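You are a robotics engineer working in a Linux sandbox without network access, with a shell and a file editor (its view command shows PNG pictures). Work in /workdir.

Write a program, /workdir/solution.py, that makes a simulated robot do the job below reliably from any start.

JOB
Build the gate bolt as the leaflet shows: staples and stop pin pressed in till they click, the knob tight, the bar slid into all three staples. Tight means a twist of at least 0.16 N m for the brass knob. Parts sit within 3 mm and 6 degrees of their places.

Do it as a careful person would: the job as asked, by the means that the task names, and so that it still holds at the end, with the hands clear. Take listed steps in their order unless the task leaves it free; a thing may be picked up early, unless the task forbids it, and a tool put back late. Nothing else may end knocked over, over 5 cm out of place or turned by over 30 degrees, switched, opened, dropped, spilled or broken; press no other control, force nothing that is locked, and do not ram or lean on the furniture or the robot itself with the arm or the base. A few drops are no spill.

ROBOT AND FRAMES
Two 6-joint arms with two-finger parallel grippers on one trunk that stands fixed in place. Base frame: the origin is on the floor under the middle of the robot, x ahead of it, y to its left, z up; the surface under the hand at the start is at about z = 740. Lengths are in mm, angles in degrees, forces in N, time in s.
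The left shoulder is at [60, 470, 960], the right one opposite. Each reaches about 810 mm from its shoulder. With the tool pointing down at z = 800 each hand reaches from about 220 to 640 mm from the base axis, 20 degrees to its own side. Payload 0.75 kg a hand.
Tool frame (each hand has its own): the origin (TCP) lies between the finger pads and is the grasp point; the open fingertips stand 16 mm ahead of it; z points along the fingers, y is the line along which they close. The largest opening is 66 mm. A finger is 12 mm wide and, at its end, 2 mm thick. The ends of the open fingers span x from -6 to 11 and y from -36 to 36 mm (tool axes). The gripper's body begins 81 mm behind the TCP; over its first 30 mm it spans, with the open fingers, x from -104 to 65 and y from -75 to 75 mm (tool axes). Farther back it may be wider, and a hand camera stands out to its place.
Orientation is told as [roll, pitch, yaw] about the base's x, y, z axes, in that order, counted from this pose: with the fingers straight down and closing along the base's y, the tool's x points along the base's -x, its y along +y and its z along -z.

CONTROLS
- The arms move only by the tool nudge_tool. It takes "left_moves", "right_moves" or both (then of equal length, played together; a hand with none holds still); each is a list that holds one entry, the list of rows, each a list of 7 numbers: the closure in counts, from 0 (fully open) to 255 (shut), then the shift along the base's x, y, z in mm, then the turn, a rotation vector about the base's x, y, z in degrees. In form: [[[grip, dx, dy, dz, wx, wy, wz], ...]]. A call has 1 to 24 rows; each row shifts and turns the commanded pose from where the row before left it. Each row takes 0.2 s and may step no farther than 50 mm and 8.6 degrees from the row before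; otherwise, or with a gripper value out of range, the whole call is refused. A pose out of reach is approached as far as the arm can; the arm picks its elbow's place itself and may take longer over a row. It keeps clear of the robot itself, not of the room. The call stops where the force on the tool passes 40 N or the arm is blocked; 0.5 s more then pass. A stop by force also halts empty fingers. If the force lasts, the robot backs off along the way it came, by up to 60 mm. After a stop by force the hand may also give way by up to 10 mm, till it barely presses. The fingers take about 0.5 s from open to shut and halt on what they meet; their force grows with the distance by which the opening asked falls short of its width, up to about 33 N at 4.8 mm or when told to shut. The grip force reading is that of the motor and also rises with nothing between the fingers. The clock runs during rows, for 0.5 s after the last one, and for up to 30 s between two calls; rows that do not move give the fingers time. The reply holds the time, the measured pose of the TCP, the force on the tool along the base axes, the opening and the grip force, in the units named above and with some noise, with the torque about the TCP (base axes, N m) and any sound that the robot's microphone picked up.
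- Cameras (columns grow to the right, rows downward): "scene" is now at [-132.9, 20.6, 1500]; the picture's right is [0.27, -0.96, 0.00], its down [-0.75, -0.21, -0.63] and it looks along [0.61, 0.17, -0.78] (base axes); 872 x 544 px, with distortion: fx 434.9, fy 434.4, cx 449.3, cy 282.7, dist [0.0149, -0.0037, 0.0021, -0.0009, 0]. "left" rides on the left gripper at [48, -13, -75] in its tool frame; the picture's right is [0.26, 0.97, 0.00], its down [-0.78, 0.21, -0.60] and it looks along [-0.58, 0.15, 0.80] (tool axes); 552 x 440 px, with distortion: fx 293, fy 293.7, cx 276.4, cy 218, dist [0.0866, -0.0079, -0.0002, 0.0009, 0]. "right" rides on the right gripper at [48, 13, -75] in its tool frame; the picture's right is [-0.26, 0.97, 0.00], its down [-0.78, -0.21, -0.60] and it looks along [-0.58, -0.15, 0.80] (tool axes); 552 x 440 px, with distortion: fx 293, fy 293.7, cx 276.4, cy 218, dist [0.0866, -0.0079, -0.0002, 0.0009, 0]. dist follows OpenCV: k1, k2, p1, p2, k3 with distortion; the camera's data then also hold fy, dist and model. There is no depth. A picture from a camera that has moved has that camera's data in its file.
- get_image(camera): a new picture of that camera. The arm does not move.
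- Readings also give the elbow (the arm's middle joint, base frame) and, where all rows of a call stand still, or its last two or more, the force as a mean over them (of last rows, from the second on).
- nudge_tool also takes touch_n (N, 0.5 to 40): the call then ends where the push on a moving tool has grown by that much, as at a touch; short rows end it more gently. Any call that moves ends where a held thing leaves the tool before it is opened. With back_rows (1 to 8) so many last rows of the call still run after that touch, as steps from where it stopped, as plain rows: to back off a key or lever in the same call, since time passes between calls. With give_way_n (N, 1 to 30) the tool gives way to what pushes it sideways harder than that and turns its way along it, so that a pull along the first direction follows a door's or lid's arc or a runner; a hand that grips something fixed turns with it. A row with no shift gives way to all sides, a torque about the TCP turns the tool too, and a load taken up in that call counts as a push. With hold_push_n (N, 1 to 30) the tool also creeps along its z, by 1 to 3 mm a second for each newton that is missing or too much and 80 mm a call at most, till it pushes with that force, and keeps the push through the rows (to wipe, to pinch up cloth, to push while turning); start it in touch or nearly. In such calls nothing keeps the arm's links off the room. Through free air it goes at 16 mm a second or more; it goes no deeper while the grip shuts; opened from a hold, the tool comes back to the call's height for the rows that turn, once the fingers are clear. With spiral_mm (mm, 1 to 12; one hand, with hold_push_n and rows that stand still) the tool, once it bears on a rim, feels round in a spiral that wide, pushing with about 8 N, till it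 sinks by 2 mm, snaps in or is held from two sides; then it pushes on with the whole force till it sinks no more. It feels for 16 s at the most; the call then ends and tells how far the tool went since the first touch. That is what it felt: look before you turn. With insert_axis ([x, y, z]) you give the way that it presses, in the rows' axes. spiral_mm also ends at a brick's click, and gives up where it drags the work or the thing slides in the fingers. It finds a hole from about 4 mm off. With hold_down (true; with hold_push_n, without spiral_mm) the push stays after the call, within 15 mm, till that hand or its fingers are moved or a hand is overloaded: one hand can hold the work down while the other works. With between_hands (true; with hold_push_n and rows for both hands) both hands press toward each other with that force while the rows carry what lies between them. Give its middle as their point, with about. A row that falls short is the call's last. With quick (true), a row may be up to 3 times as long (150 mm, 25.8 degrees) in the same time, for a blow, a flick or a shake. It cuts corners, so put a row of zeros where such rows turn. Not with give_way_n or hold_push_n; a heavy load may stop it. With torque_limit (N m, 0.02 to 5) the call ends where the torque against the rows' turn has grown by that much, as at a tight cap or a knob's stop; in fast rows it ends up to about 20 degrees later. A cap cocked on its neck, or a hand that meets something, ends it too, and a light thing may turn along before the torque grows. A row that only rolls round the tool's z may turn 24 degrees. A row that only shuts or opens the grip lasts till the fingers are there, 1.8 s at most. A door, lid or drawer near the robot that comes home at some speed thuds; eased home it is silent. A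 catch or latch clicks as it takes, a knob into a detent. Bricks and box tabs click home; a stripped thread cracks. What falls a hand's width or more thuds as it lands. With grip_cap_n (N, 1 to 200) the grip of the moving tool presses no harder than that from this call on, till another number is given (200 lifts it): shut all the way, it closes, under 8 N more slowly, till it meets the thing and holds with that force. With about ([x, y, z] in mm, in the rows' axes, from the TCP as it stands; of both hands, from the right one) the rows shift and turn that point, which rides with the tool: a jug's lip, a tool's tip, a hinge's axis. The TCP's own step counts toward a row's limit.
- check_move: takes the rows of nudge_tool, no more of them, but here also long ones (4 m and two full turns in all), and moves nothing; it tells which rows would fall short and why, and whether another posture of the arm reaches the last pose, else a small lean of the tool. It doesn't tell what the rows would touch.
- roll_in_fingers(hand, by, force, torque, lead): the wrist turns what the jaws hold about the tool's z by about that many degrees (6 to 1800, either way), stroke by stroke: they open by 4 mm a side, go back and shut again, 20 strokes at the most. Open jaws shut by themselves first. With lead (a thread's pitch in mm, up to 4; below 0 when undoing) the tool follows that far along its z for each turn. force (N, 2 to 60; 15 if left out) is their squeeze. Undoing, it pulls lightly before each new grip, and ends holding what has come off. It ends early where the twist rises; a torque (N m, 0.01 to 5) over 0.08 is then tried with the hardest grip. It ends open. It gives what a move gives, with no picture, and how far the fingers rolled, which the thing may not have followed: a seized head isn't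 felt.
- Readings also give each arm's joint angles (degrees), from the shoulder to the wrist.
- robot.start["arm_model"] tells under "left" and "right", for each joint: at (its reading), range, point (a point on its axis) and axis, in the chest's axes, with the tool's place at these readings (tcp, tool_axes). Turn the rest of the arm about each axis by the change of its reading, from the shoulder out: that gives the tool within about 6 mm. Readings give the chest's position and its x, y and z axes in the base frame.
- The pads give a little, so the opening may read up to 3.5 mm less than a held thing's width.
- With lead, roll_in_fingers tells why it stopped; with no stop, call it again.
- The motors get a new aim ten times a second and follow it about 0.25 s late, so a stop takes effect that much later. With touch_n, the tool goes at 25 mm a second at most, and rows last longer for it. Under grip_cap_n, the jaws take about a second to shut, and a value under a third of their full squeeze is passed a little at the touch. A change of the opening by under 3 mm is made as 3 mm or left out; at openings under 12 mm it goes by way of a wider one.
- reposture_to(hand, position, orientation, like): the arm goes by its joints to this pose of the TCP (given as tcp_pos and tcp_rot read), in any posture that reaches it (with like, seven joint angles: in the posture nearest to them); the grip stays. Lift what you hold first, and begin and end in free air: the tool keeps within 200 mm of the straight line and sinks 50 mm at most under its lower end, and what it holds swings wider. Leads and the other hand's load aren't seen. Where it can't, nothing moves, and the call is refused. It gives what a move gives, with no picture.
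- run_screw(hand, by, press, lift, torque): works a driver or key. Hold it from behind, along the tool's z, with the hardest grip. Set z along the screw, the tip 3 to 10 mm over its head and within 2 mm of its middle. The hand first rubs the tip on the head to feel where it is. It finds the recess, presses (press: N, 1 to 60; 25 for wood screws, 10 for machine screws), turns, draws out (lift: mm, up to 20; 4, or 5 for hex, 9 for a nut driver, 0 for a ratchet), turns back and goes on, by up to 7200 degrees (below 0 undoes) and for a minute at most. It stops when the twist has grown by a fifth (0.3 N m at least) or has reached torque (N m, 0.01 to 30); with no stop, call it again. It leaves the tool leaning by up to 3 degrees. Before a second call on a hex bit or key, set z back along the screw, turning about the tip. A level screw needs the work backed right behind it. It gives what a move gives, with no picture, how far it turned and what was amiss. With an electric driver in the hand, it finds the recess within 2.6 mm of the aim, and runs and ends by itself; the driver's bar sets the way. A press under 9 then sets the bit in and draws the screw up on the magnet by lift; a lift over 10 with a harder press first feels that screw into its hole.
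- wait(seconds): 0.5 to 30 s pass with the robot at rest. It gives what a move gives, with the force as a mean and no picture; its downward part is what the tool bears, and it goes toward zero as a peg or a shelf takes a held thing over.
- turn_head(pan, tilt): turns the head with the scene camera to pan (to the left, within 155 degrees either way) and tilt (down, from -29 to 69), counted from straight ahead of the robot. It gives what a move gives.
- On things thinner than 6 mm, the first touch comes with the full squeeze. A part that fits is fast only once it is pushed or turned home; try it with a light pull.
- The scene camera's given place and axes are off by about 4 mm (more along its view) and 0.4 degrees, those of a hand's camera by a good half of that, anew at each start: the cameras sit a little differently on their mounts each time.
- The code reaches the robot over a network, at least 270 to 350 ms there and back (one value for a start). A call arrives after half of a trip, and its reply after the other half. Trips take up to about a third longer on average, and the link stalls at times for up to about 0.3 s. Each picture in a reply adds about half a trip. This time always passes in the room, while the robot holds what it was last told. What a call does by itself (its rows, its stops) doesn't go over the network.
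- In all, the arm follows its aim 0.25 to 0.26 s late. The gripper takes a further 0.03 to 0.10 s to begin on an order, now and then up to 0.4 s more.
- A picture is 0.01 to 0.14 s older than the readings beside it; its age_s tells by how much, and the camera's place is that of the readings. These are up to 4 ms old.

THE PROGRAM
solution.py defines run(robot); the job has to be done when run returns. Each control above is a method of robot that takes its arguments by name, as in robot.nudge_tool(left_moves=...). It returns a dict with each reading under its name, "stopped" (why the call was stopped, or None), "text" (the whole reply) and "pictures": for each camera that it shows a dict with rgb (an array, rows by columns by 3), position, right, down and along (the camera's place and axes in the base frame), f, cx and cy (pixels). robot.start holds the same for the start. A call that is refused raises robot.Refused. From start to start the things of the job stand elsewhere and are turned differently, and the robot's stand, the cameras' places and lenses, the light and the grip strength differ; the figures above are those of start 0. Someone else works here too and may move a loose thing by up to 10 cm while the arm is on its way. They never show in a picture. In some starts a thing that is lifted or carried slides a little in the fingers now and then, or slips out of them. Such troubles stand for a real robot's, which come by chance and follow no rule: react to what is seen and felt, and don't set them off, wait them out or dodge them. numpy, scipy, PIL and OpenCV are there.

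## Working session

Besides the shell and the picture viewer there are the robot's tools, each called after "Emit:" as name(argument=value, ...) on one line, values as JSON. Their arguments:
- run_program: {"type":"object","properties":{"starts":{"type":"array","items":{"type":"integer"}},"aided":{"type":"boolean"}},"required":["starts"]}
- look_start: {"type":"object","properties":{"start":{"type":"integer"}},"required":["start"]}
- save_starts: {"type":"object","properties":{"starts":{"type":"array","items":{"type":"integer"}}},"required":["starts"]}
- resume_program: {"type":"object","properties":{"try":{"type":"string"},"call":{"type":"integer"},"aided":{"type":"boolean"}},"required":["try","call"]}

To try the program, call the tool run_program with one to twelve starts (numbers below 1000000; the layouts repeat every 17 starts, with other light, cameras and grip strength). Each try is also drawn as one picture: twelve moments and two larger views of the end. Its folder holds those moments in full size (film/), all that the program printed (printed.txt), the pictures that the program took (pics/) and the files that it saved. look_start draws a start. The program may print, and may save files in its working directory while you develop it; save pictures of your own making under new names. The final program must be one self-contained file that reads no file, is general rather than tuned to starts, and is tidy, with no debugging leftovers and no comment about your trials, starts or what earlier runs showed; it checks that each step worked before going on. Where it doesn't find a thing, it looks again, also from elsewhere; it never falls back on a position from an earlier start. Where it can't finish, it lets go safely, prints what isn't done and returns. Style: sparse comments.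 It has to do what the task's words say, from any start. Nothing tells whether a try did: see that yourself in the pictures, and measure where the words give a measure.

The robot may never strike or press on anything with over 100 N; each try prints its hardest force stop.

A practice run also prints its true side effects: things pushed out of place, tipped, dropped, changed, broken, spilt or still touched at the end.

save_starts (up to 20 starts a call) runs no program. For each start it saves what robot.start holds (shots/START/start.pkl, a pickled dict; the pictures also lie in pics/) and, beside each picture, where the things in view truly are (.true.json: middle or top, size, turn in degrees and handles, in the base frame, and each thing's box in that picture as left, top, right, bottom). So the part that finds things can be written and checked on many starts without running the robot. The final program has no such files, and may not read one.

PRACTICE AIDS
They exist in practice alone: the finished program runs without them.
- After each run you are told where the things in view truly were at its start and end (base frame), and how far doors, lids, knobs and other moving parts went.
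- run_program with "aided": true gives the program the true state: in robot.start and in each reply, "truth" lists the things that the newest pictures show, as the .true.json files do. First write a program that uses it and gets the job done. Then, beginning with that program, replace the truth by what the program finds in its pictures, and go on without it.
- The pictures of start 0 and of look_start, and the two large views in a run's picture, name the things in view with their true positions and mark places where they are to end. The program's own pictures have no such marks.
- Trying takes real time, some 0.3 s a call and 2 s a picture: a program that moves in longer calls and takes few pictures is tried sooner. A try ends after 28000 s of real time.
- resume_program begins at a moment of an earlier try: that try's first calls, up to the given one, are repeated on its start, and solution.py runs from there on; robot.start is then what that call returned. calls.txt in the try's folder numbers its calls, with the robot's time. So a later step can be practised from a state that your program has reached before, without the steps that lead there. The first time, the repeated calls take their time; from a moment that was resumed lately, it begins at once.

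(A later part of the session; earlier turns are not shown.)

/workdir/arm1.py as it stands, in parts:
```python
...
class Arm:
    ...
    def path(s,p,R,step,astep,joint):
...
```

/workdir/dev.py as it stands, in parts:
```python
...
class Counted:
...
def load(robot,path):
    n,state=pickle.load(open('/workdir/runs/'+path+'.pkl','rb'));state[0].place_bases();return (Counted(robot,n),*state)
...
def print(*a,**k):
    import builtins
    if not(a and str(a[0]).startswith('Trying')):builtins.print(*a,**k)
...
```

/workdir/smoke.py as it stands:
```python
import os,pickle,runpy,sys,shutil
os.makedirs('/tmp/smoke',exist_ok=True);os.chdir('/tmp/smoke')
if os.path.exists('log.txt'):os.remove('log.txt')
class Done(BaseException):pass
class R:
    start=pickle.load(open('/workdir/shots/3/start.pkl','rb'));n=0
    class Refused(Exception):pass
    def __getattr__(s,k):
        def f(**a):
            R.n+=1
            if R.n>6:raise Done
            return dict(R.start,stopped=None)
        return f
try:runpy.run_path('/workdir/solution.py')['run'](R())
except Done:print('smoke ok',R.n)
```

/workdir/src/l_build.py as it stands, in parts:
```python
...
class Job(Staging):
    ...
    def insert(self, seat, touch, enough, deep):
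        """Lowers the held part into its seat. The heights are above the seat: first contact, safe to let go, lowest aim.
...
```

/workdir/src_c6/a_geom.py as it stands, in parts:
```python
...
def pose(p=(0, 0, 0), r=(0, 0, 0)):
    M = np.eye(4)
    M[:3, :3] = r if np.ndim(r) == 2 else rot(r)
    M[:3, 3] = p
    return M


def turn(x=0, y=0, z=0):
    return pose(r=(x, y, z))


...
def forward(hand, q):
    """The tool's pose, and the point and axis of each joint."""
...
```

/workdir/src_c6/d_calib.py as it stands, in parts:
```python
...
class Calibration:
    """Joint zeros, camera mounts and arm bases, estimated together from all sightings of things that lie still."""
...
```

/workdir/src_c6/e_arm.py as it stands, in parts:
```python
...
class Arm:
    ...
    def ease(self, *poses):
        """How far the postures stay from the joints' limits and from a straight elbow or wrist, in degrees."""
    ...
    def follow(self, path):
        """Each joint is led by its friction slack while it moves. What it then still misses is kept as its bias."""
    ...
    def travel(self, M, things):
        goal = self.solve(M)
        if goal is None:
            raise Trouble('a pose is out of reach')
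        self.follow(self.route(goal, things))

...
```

View /workdir/v/a.png

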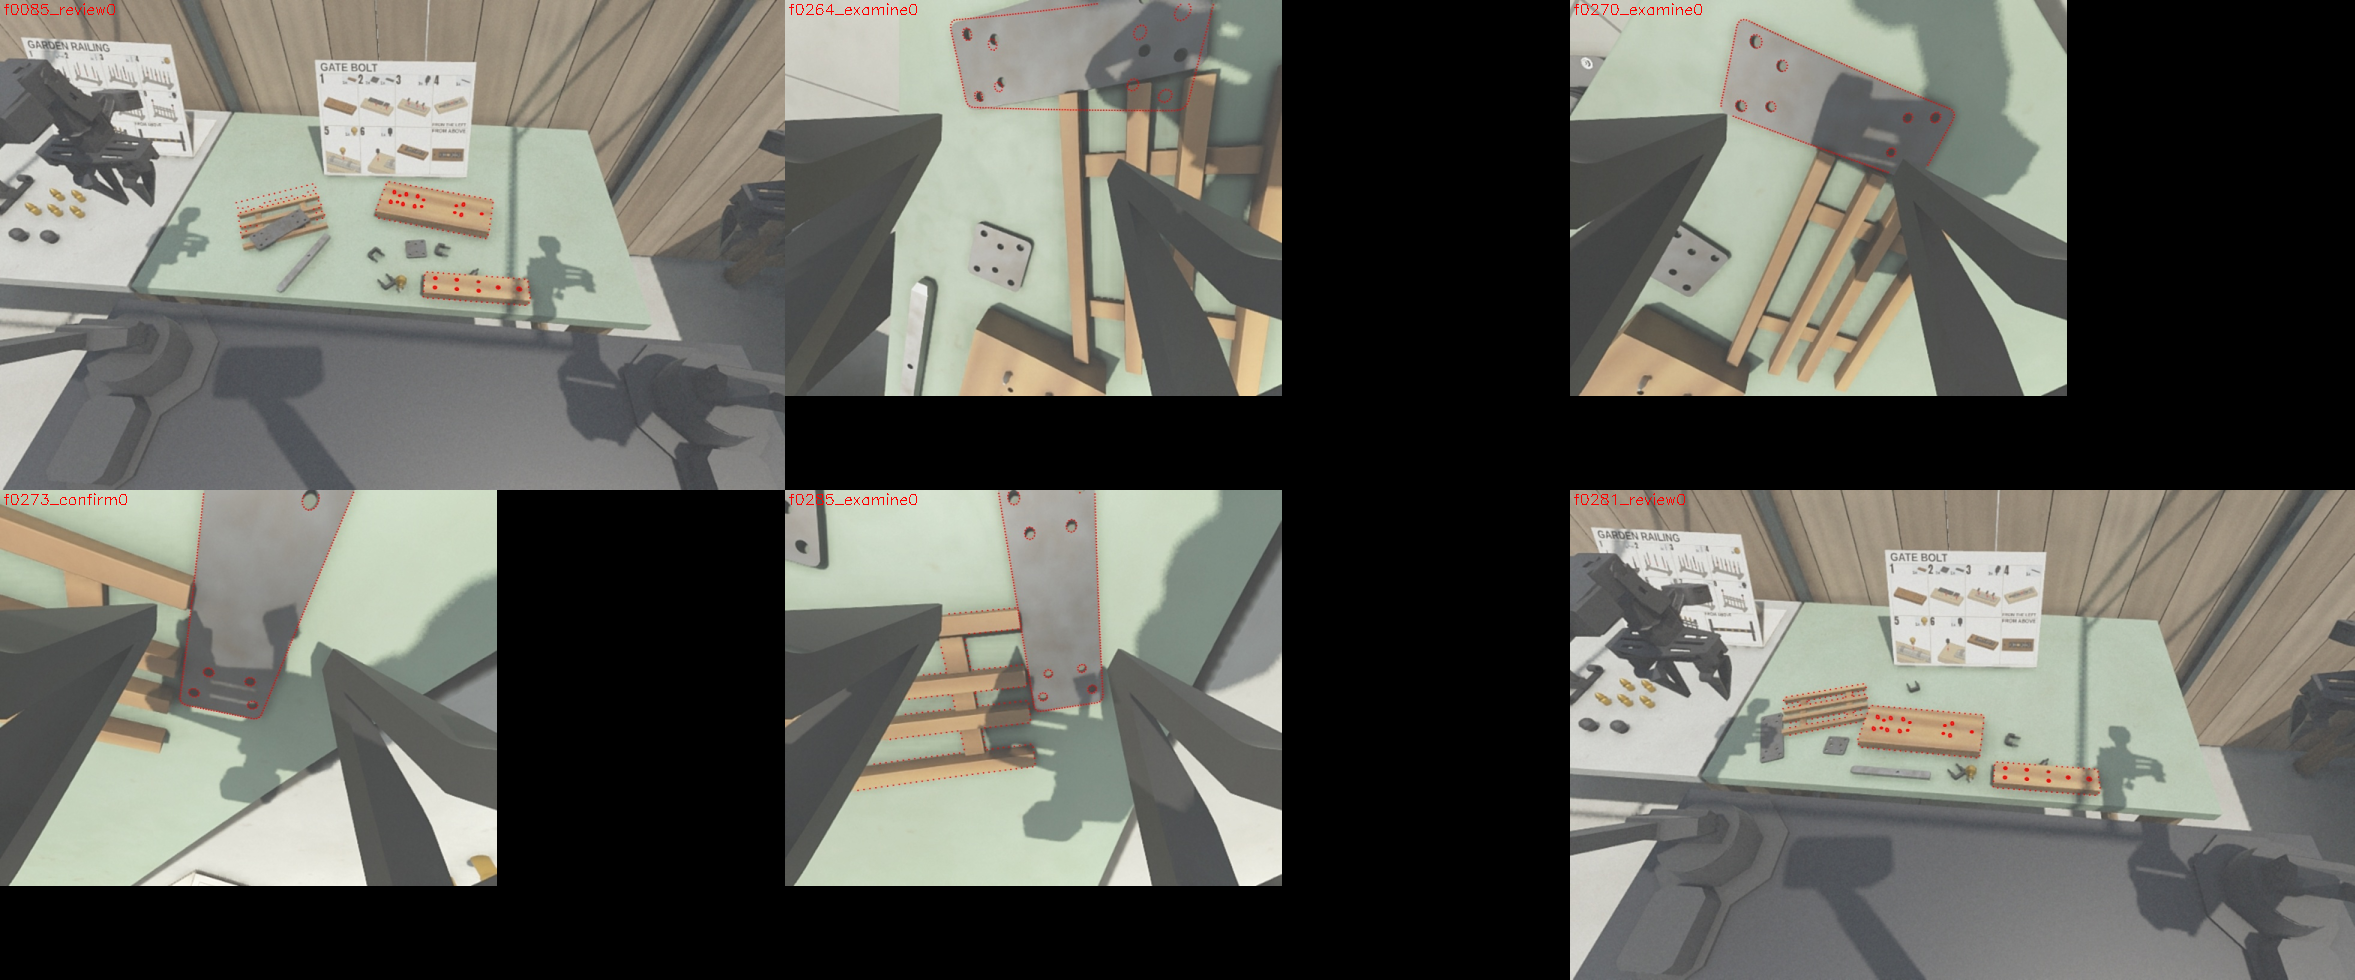

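```bash
cd /workdir
cat > solution.py <<'E'
import sys;sys.path.insert(0,'/workdir')
from dev import *
def run(robot):
    robot=Counted(robot);cal=Calibration();rng=np.random.default_rng(1);D=[]
    r=Arm(robot,'right',cal);r.travel(PARKED['right'],[])
    a=Arm(robot,'left',cal)
    for p,R in (((500,260,880),turn(z=40)@DOWN),((340,120,880),turn(z=-30)@DOWN),((480,130,880),turn(z=90)@turn(y=-45)@DOWN),((380,450,880),DOWN)):
        M=pose(p)@R
        if a.ease(M)<3:M=pose(p)@turn(z=-90)@turn(y=45)@DOWN
        if a.ease(M)<3:continue
        a.travel(M,[])
        for k in range(26):
            q0=a.q.copy();aim0=a.aim.copy();b=a.bias.copy()
            step=rng.choice([.1,.25,.6],6)*rng.choice([-1,1],6)*np.r_[rng.random(3)<.8,1,1,1]
            a.follow([q0+step]);D.append((p,q0,aim0,b,step,a.q.copy(),a.reply['left_joint angles']))
    pickle.dump(D,open('D.pkl','wb'))
E
python3 smoke.py
```

```text
smoke ok 7
```

Emit:
run_program(starts=[3,4], aided=true)

```text
start 3: the program ran to its end; ended at 146 s after 82 calls; force stops 0; side effects: none; picture: runs/039_start3/film.png
truly, at the start (base frame, mm): oak show board middle [587.0, 124.0, 758.0], turned -87.0 degrees; back plate middle [360.0, 586.0, 755.0], turned 135.0 degrees; keeper plate middle [626.0, 372.0, 742.0], turned -104.0 degrees; slide bar middle [358.0, 379.0, 760.0], turned -25.0 degrees; guide staple middle [445.0, 164.0, 747.0], turned -145.0 degrees; guide staple middle [305.0, -180.0, 747.0], turned -6.0 degrees; guide staple middle [409.0, 81.0, 747.0], turned -5.0 degrees; brass knob middle [304.0, 4.0, 753.0], turned -123.0 degrees; stop pin middle [403.0, -235.0, 748.0], turned -90.0 degrees; staple rack middle [370.0, -80.0, 752.0], turned -90.0 degrees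; plate rest middle [373.0, 467.0, 747.0], turned -87.0 degrees
truly, at the end (base frame, mm): oak show board middle [587.0, 124.0, 758.0], turned -87.0 degrees; back plate middle [360.0, 586.0, 755.0], turned 135.0 degrees; keeper plate middle [626.0, 372.0, 742.0], turned -104.0 degrees; slide bar middle [358.0, 379.0, 760.0], turned -25.0 degrees; guide staple middle [445.0, 164.0, 747.0], turned -145.0 degrees; guide staple middle [305.0, -180.0, 747.0], turned -6.0 degrees; guide staple middle [409.0, 81.0, 747.0], turned -5.0 degrees; brass knob middle [304.0, 4.0, 753.0], turned -123.0 degrees; stop pin middle [403.0, -235.0, 748.0], turned -90.0 degrees; plate rest middle [373.0, 467.0, 747.0], turned -87.0 degrees

start 4: the program ran to its end; ended at 142 s after 82 calls; force stops 0; side effects: none; picture: runs/039_start4/film.png
truly, at the start (base frame, mm): oak show board middle [515.0, 62.0, 758.0], turned -95.0 degrees; back plate middle [339.0, 459.0, 756.0], turned -156.0 degrees; keeper plate middle [289.0, 119.0, 742.0], turned 73.0 degrees; slide bar middle [501.0, 345.0, 746.0], turned -80.0 degrees; guide staple middle [536.0, -141.0, 747.0], turned 137.0 degrees; guide staple middle [362.0, 112.0, 747.0], turned -90.0 degrees; guide staple middle [447.0, -230.0, 747.0], turned 41.0 degrees; brass knob middle [269.0, -255.0, 753.0], turned -89.0 degrees; stop pin middle [271.0, 17.0, 748.0], turned 2.0 degrees; staple rack middle [320.0, -180.0, 752.0], turned -90.0 degrees; plate rest middle [345.0, 370.0, 747.0], turned -90.0 degrees
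truly, at the end (base frame, mm): oak show board middle [515.0, 62.0, 758.0], turned -95.0 degrees; back plate middle [339.0, 459.0, 756.0], turned -156.0 degrees; keeper plate middle [289.0, 119.0, 742.0], turned 73.0 degrees; slide bar middle [501.0, 345.0, 746.0], turned -80.0 degrees; guide staple middle [536.0, -141.0, 747.0], turned 137.0 degrees; guide staple middle [362.0, 112.0, 747.0], turned -90.0 degrees; guide staple middle [447.0, -230.0, 747.0], turned 41.0 degrees; brass knob middle [269.0, -255.0, 753.0], turned -89.0 degrees; stop pin middle [271.0, 17.0, 748.0], turned 2.0 degrees; plate rest middle [345.0, 370.0, 747.0], turned -90.0 degrees; staple rack middle [320.0, -180.0, 752.0], turned -90.0 degrees
```

```bash
cd /workdir; cat > /tmp/a.py <<'E'
import sys;sys.path.insert(0,'/workdir')
from dev import *
def slack_at(q):
    points=forward('left',q)[1]
    return 0.85*SLACK*[1,0.2+0.8*norm((points[3]-points[0])[:2])/480,1,1,1,1]
for s in(3,4):
    D=pickle.load(open(f'runs/039_start{s}/D.pkl','rb'))
    for p in dict.fromkeys(d[0] for d in D):
        E=[d for d in D if d[0]==p][1:]
        q0,b,st,q1=(np.array([d[k] for d in E]) for k in(1,3,4,5));sl=slack_at(q0[0])
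        peak=q0+st+b+np.sign(st)*sl;off=peak-q1;moved=(q1-q0)*np.sign(st)
        print(s,p,q0[0].round(),'err sd',(q1-q0-st).std(0))
        for j in range(6):
            ok=moved[:,j]>.06
            up=off[ok&(st[:,j]>0),j];dn=off[ok&(st[:,j]<0),j];z=(q1-q0)[st[:,j]==0,j]
            print(f'   j{j} lead {sl[j]:.2f} slack {(up.mean()-dn.mean())/2:.2f} centre {(up.mean()+dn.mean())/2:.2f} sd {up.std():.2f} {dn.std():.2f} n {len(up)},{len(dn)} stuck {(~ok&(st[:,j]!=0)).sum()}', 'drift %.2f'%np.sqrt((z**2).mean()) if len(z) else '')
E
python3 /tmp/a.py 2>/dev/null
```

```text
3 (500, 260, 880) [26. 32. 79. -1. 70. 66.] err sd [0.07 0.13 0.22 0.17 0.22 0.15]
   j0 lead 0.28 slack 0.23 centre -0.32 sd 0.05 0.05 n 4,8 stuck 5 drift 0.02
   j1 lead 0.78 slack 0.73 centre -0.56 sd 0.08 0.09 n 7,11 stuck 4 drift 0.03
   j2 lead 0.42 slack 0.30 centre -0.27 sd 0.20 0.14 n 10,8 stuck 1 drift 0.11
   j3 lead 0.13 slack 0.07 centre 0.90 sd 0.09 0.10 n 13,9 stuck 3 
   j4 lead 0.13 slack 0.06 centre -0.11 sd 0.17 0.14 n 10,8 stuck 7 
   j5 lead 0.30 slack 0.27 centre -0.58 sd 0.13 0.11 n 13,8 stuck 4 
3 (340, 120, 880) [51. 24. 92.  1. 64. 20.] err sd [0.1  0.12 0.18 0.15 0.18 0.27]
   j0 lead 0.28 slack 0.26 centre 0.17 sd 0.08 0.07 n 5,11 stuck 3 drift 0.02
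   j1 lead 0.72 slack 0.71 centre -0.09 sd 0.10 0.12 n 8,10 stuck 2 drift 0.05
   j2 lead 0.42 slack 0.37 centre -0.74 sd 0.10 0.12 n 5,13 stuck 4 drift 0.20
   j3 lead 0.13 slack 0.15 centre -0.01 sd 0.06 0.14 n 8,10 stuck 7 
   j4 lead 0.13 slack 0.04 centre 0.45 sd 0.13 0.09 n 12,7 stuck 6 
   j5 lead 0.30 slack 0.26 centre 0.32 sd 0.17 0.22 n 11,9 stuck 5 
3 (380, 450, 880) [  3.   3. 122.   1.  54.   4.] err sd [0.09 0.1  0.15 0.17 0.23 0.25]
   j0 lead 0.28 slack 0.28 centre 0.25 sd 0.05 0.09 n 10,10 stuck 1 drift 0.05
   j1 lead 0.56 slack 0.51 centre 0.40 sd 0.05 0.12 n 8,9 stuck 3 drift 0.03
   j2 lead 0.42 slack 0.35 centre -0.32 sd 0.12 0.11 n 9,10 stuck 1 drift 0.05
   j3 lead 0.13 slack 0.09 centre -0.38 sd 0.09 0.10 n 12,10 stuck 3 
   j4 lead 0.13 slack 0.04 centre -0.25 sd 0.11 0.16 n 11,10 stuck 4 
   j5 lead 0.30 slack 0.23 centre 0.46 sd 0.14 0.19 n 11,13 stuck 1 
4 (500, 260, 880) [25. 31. 80. -1. 69. 66.] err sd [0.09 0.14 0.17 0.12 0.25 0.13]
   j0 lead 0.28 slack 0.24 centre -0.16 sd 0.04 0.08 n 4,7 stuck 6 drift 0.02
   j1 lead 0.77 slack 0.77 centre 0.17 sd 0.08 0.12 n 7,11 stuck 4 drift 0.04
   j2 lead 0.42 slack 0.36 centre -1.20 sd 0.13 0.10 n 9,6 stuck 4 drift 0.11
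   j3 lead 0.13 slack 0.11 centre 0.41 sd 0.09 0.15 n 14,9 stuck 2 
   j4 lead 0.13 slack 0.05 centre 0.68 sd 0.14 0.18 n 10,8 stuck 7 
   j5 lead 0.30 slack 0.25 centre -0.19 sd 0.12 0.12 n 14,9 stuck 2 
4 (340, 120, 880) [51. 25. 91.  2. 65. 20.] err sd [0.09 0.13 0.18 0.15 0.21 0.18]
   j0 lead 0.28 slack 0.30 centre 0.34 sd 0.05 0.08 n 4,11 stuck 4 drift 0.02
   j1 lead 0.73 slack 0.73 centre 0.17 sd 0.10 0.08 n 7,9 stuck 4 drift 0.02
   j2 lead 0.42 slack 0.33 centre -0.87 sd 0.11 0.16 n 6,14 stuck 2 drift 0.11
   j3 lead 0.13 slack 0.10 centre -0.79 sd 0.08 0.16 n 10,11 stuck 4 
   j4 lead 0.13 slack 0.12 centre 0.22 sd 0.09 0.15 n 10,7 stuck 8 
   j5 lead 0.30 slack 0.21 centre 0.78 sd 0.15 0.08 n 11,9 stuck 5 
4 (380, 450, 880) [  3.   3. 123.   1.  54.   4.] err sd [0.12 0.09 0.13 0.18 0.24 0.23]
   j0 lead 0.28 slack 0.29 centre 0.69 sd 0.08 0.10 n 9,9 stuck 3 drift 0.04
   j1 lead 0.56 slack 0.57 centre 0.88 sd 0.08 0.07 n 9,8 stuck 3 drift 0.03
   j2 lead 0.42 slack 0.42 centre -0.54 sd 0.12 0.14 n 8,10 stuck 2 drift 0.05
   j3 lead 0.13 slack 0.13 centre -1.29 sd 0.12 0.13 n 12,5 stuck 8 
   j4 lead 0.13 slack 0.04 centre -0.65 sd 0.17 0.10 n 10,7 stuck 8 
   j5 lead 0.30 slack 0.19 centre 1.49 sd 0.16 0.14 n 10,13 stuck 2 
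```

```bash
cd /workdir; cat > /tmp/a.py <<'E'
import sys;sys.path.insert(0,'/workdir')
from dev import *
def slack_at(q,S=.85*SLACK):
    points=forward('left',q)[1]
    return S*[1,0.2+0.8*norm((points[3]-points[0])[:2])/480,1,1,1,1]
S2=np.array([.26,.76,.35,.1,.06,.24]);ALL=[]
for s in(3,4):
    D=pickle.load(open(f'runs/039_start{s}/D.pkl','rb'))
    for p in dict.fromkeys(d[0] for d in D):
        E=[d for d in D if d[0]==p][1:]
        q0,b,st,q1=(np.array([d[k] for d in E]) for k in(1,3,4,5));sl=slack_at(q0[0])
        peak=q0+st+b+np.sign(st)*sl;c=peak-q1-np.sign(st)*slack_at(q0[0],S2);moved=(q1-q0)*np.sign(st)
        c[moved<.03]=np.nan;ALL.append((q0,st,c,q1,peak))
        if s==3 and p[0]==500:
            for k in range(len(c)):print(st[k],c[k],(q1-q0-st)[k])
for lag in(1,2,3,5,8):print(lag,np.sqrt(np.nanmean(np.concatenate([(c[lag:]-c[:-lag])**2 for _,_,c,_,_ in ALL]),0)/2).round(3))
C=np.concatenate([c-np.nanmean(c,0) for _,_,c,_,_ in ALL]);ST=np.concatenate([a[1] for a in ALL])
import numpy.ma as ma
print(ma.corrcoef(ma.masked_invalid(C).T).round(2))
for j in range(6):
    ok=~np.isnan(C[:,j]);X=np.c_[ST,np.sign(ST)][ok];w=np.linalg.lstsq(X,C[ok,j],rcond=None)[0];print(j,w,'%.3f %.3f'%(C[ok,j].std(),(C[ok,j]-X@w).std()))
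E
python3 /tmp/a.py 2>/dev/null
```

```text
[ 0.1  -0.1  -0.6   0.6  -0.6  -0.25] [  nan -0.61 -0.22  0.87 -0.18 -0.39] [-0.09 -0.01 -0.06 -0.07  0.05  0.06]
[-0.   -0.1  -0.25 -0.1  -0.1   0.6 ] [  nan -0.45 -0.3   0.85 -0.01 -0.51] [-0.01 -0.16  0.08 -0.04 -0.17  0.23]
[-0.6  0.1 -0.  -0.1 -0.1  0.6] [-0.26 -0.51   nan  1.04   nan -0.67] [-0.14  0.07  0.12 -0.19  0.14  0.16]
[-0.25 -0.1  -0.    0.25  0.6   0.25] [-0.34 -0.45   nan  0.88 -0.21 -0.59] [ 0.08 -0.07 -0.11  0.21  0.19 -0.08]
[-0.25 -0.25  0.    0.25 -0.6   0.6 ] [-0.38 -0.55   nan  1.01 -0.21 -0.74] [ 0.04  0.09  0.08 -0.14 -0.13  0.15]
[ 0.25  0.1   0.25  0.1  -0.1  -0.6 ] [-0.42   nan -0.44  0.93 -0.26 -0.72] [ 0.08 -0.1   0.2   0.09  0.04 -0.13]
[-0.   -0.6   0.25  0.6   0.6   0.1 ] [  nan -0.62 -0.28  0.98 -0.19 -0.58] [-0.04  0.18 -0.17 -0.05  0.07 -0.03]
[ 0.   -0.   -0.6   0.25 -0.25  0.25] [  nan   nan -0.07  0.81 -0.34 -0.59] [ 0.01 -0.06 -0.36  0.17  0.02  0.01]
[ 0.1  0.1 -0.6 -0.6  0.6  0.1] [-0.36 -0.55 -0.3   1.08 -0.18 -0.76] [-0.03 -0.    0.23 -0.33 -0.03  0.17]
[ 0.1  -0.6   0.6  -0.1   0.25 -0.25] [-0.29 -0.41 -0.49   nan   nan -0.76] [-0.07 -0.15  0.34  0.11 -0.45 -0.12]
[ 0.1   0.6  -0.25  0.25 -0.1   0.25] [  nan -0.54 -0.32  0.75  0.11   nan] [-0.12  0.14 -0.32  0.28  0.03 -0.34]
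[-0.6 -0.6  0.1 -0.1  0.1  0.1] [-0.22 -0.51 -0.31  0.93 -0.04 -0.42] [ 0.01 -0.04  0.14 -0.24  0.28  0.12]
[-0.1   0.25 -0.25  0.25  0.25  0.25] [-0.28 -0.73  0.02  0.81 -0.1  -0.29] [ 0.06  0.23 -0.48  0.18  0.06 -0.13]
[-0.   -0.1   0.1  -0.1   0.25  0.1 ] [  nan   nan  0.19  1.04 -0.35 -0.62] [ 0.01  0.13 -0.02 -0.28  0.25  0.33]
[ 0.6   0.6  -0.6   0.25  0.25 -0.6 ] [-0.36 -0.72 -0.12  0.96   nan -0.63] [ 0.12 -0.14  0.16  0.13 -0.35 -0.11]
[ 0.    0.25  0.1   0.6   0.6  -0.1 ] [  nan -0.56 -0.32  0.71 -0.06 -0.64] [-0.02 -0.16  0.35  0.25  0.06  0.01]
[ 0.  -0.6  0.  -0.1  0.6 -0.6] [  nan -0.58   nan  0.87  0.29 -0.56] [ 0.01  0.01  0.01 -0.21 -0.35 -0.08]
[ 0.1  -0.   -0.6  -0.6   0.25  0.25] [  nan   nan -0.42  0.89  0.02 -0.39] [-0.1  -0.   -0.06 -0.02  0.27 -0.05]
[-0.6  -0.    0.6   0.25 -0.25 -0.25] [-0.35   nan -0.33  0.97 -0.22   nan] [ 0.05  0.02  0.05 -0.03  0.1   0.23]
[-0.    0.6  -0.   -0.25  0.6  -0.1 ] [  nan -0.65   nan  0.72 -0.27 -0.68] [ 0.03  0.06 -0.06  0.19  0.19 -0.06]
[-0.1  -0.25  0.1   0.6  -0.6  -0.25] [-0.27 -0.62 -0.24  0.8   0.05 -0.55] [-0.11 -0.04 -0.03 -0.02 -0.46 -0.13]
[-0.   -0.1   0.25  0.1   0.1   0.25] [  nan -0.31 -0.59   nan   nan -0.48] [ 0.01 -0.3   0.35 -0.08 -0.08  0.05]
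[ 0.1  -0.1   0.25  0.6  -0.6   0.1 ] [-0.27   nan   nan  0.84 -0.09   nan] [ 0.03  0.11 -0.28  0.04  0.22 -0.08]
[-0.25  0.1   0.6  -0.1  -0.25  0.6 ] [-0.29 -0.34 -0.41  0.77   nan -0.54] [-0.02 -0.07  0.1   0.02  0.23  0.14]
[-0.6  -0.6  -0.   -0.1   0.25 -0.1 ] [-0.24 -0.57   nan  0.9   0.03   nan] [-0.05  0.22 -0.18 -0.13 -0.21  0.14]
1 [0.07 0.09 0.11 0.11 0.12 0.14]
2 [0.08 0.09 0.15 0.11 0.16 0.14]
3 [0.08 0.11 0.16 0.11 0.17 0.16]
5 [0.09 0.11 0.15 0.12 0.13 0.15]
8 [0.09 0.11 0.15 0.12 0.15 0.16]
[[1.0 0.01 -0.09 -0.34 0.08 0.6]
 [0.01 1.0 -0.55 0.06 0.07 0.03]
 [-0.09 -0.55 1.0 -0.06 -0.22 0.01]
 [-0.34 0.06 -0.06 1.0 -0.13 -0.43]
 [0.08 0.07 -0.22 -0.13 1.0 -0.04]
 [0.6 0.03 0.01 -0.43 -0.04 1.0]]
0 [ 0.05 -0.08  0.05  0.01 -0.02  0.03 -0.    0.02 -0.02 -0.01  0.03 -0.01] 0.080 0.069
1 [ 0.01  0.04  0.11 -0.07  0.05  0.11  0.01 -0.03 -0.    0.03 -0.03 -0.02] 0.101 0.088
2 [-0.03  0.11 -0.04  0.11  0.04  0.05  0.   -0.04  0.01 -0.04 -0.02 -0.02] 0.141 0.135
3 [ 0.05 -0.05  0.    0.12 -0.04 -0.12 -0.03  0.02 -0.01 -0.04  0.    0.05] 0.114 0.108
4 [-0.02  0.12  0.04  0.02  0.05 -0.05  0.02 -0.08 -0.04 -0.02 -0.01  0.01] 0.143 0.129
5 [-0.   -0.11  0.    0.02 -0.07  0.22  0.03  0.02 -0.    0.    0.03 -0.08] 0.151 0.140
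```

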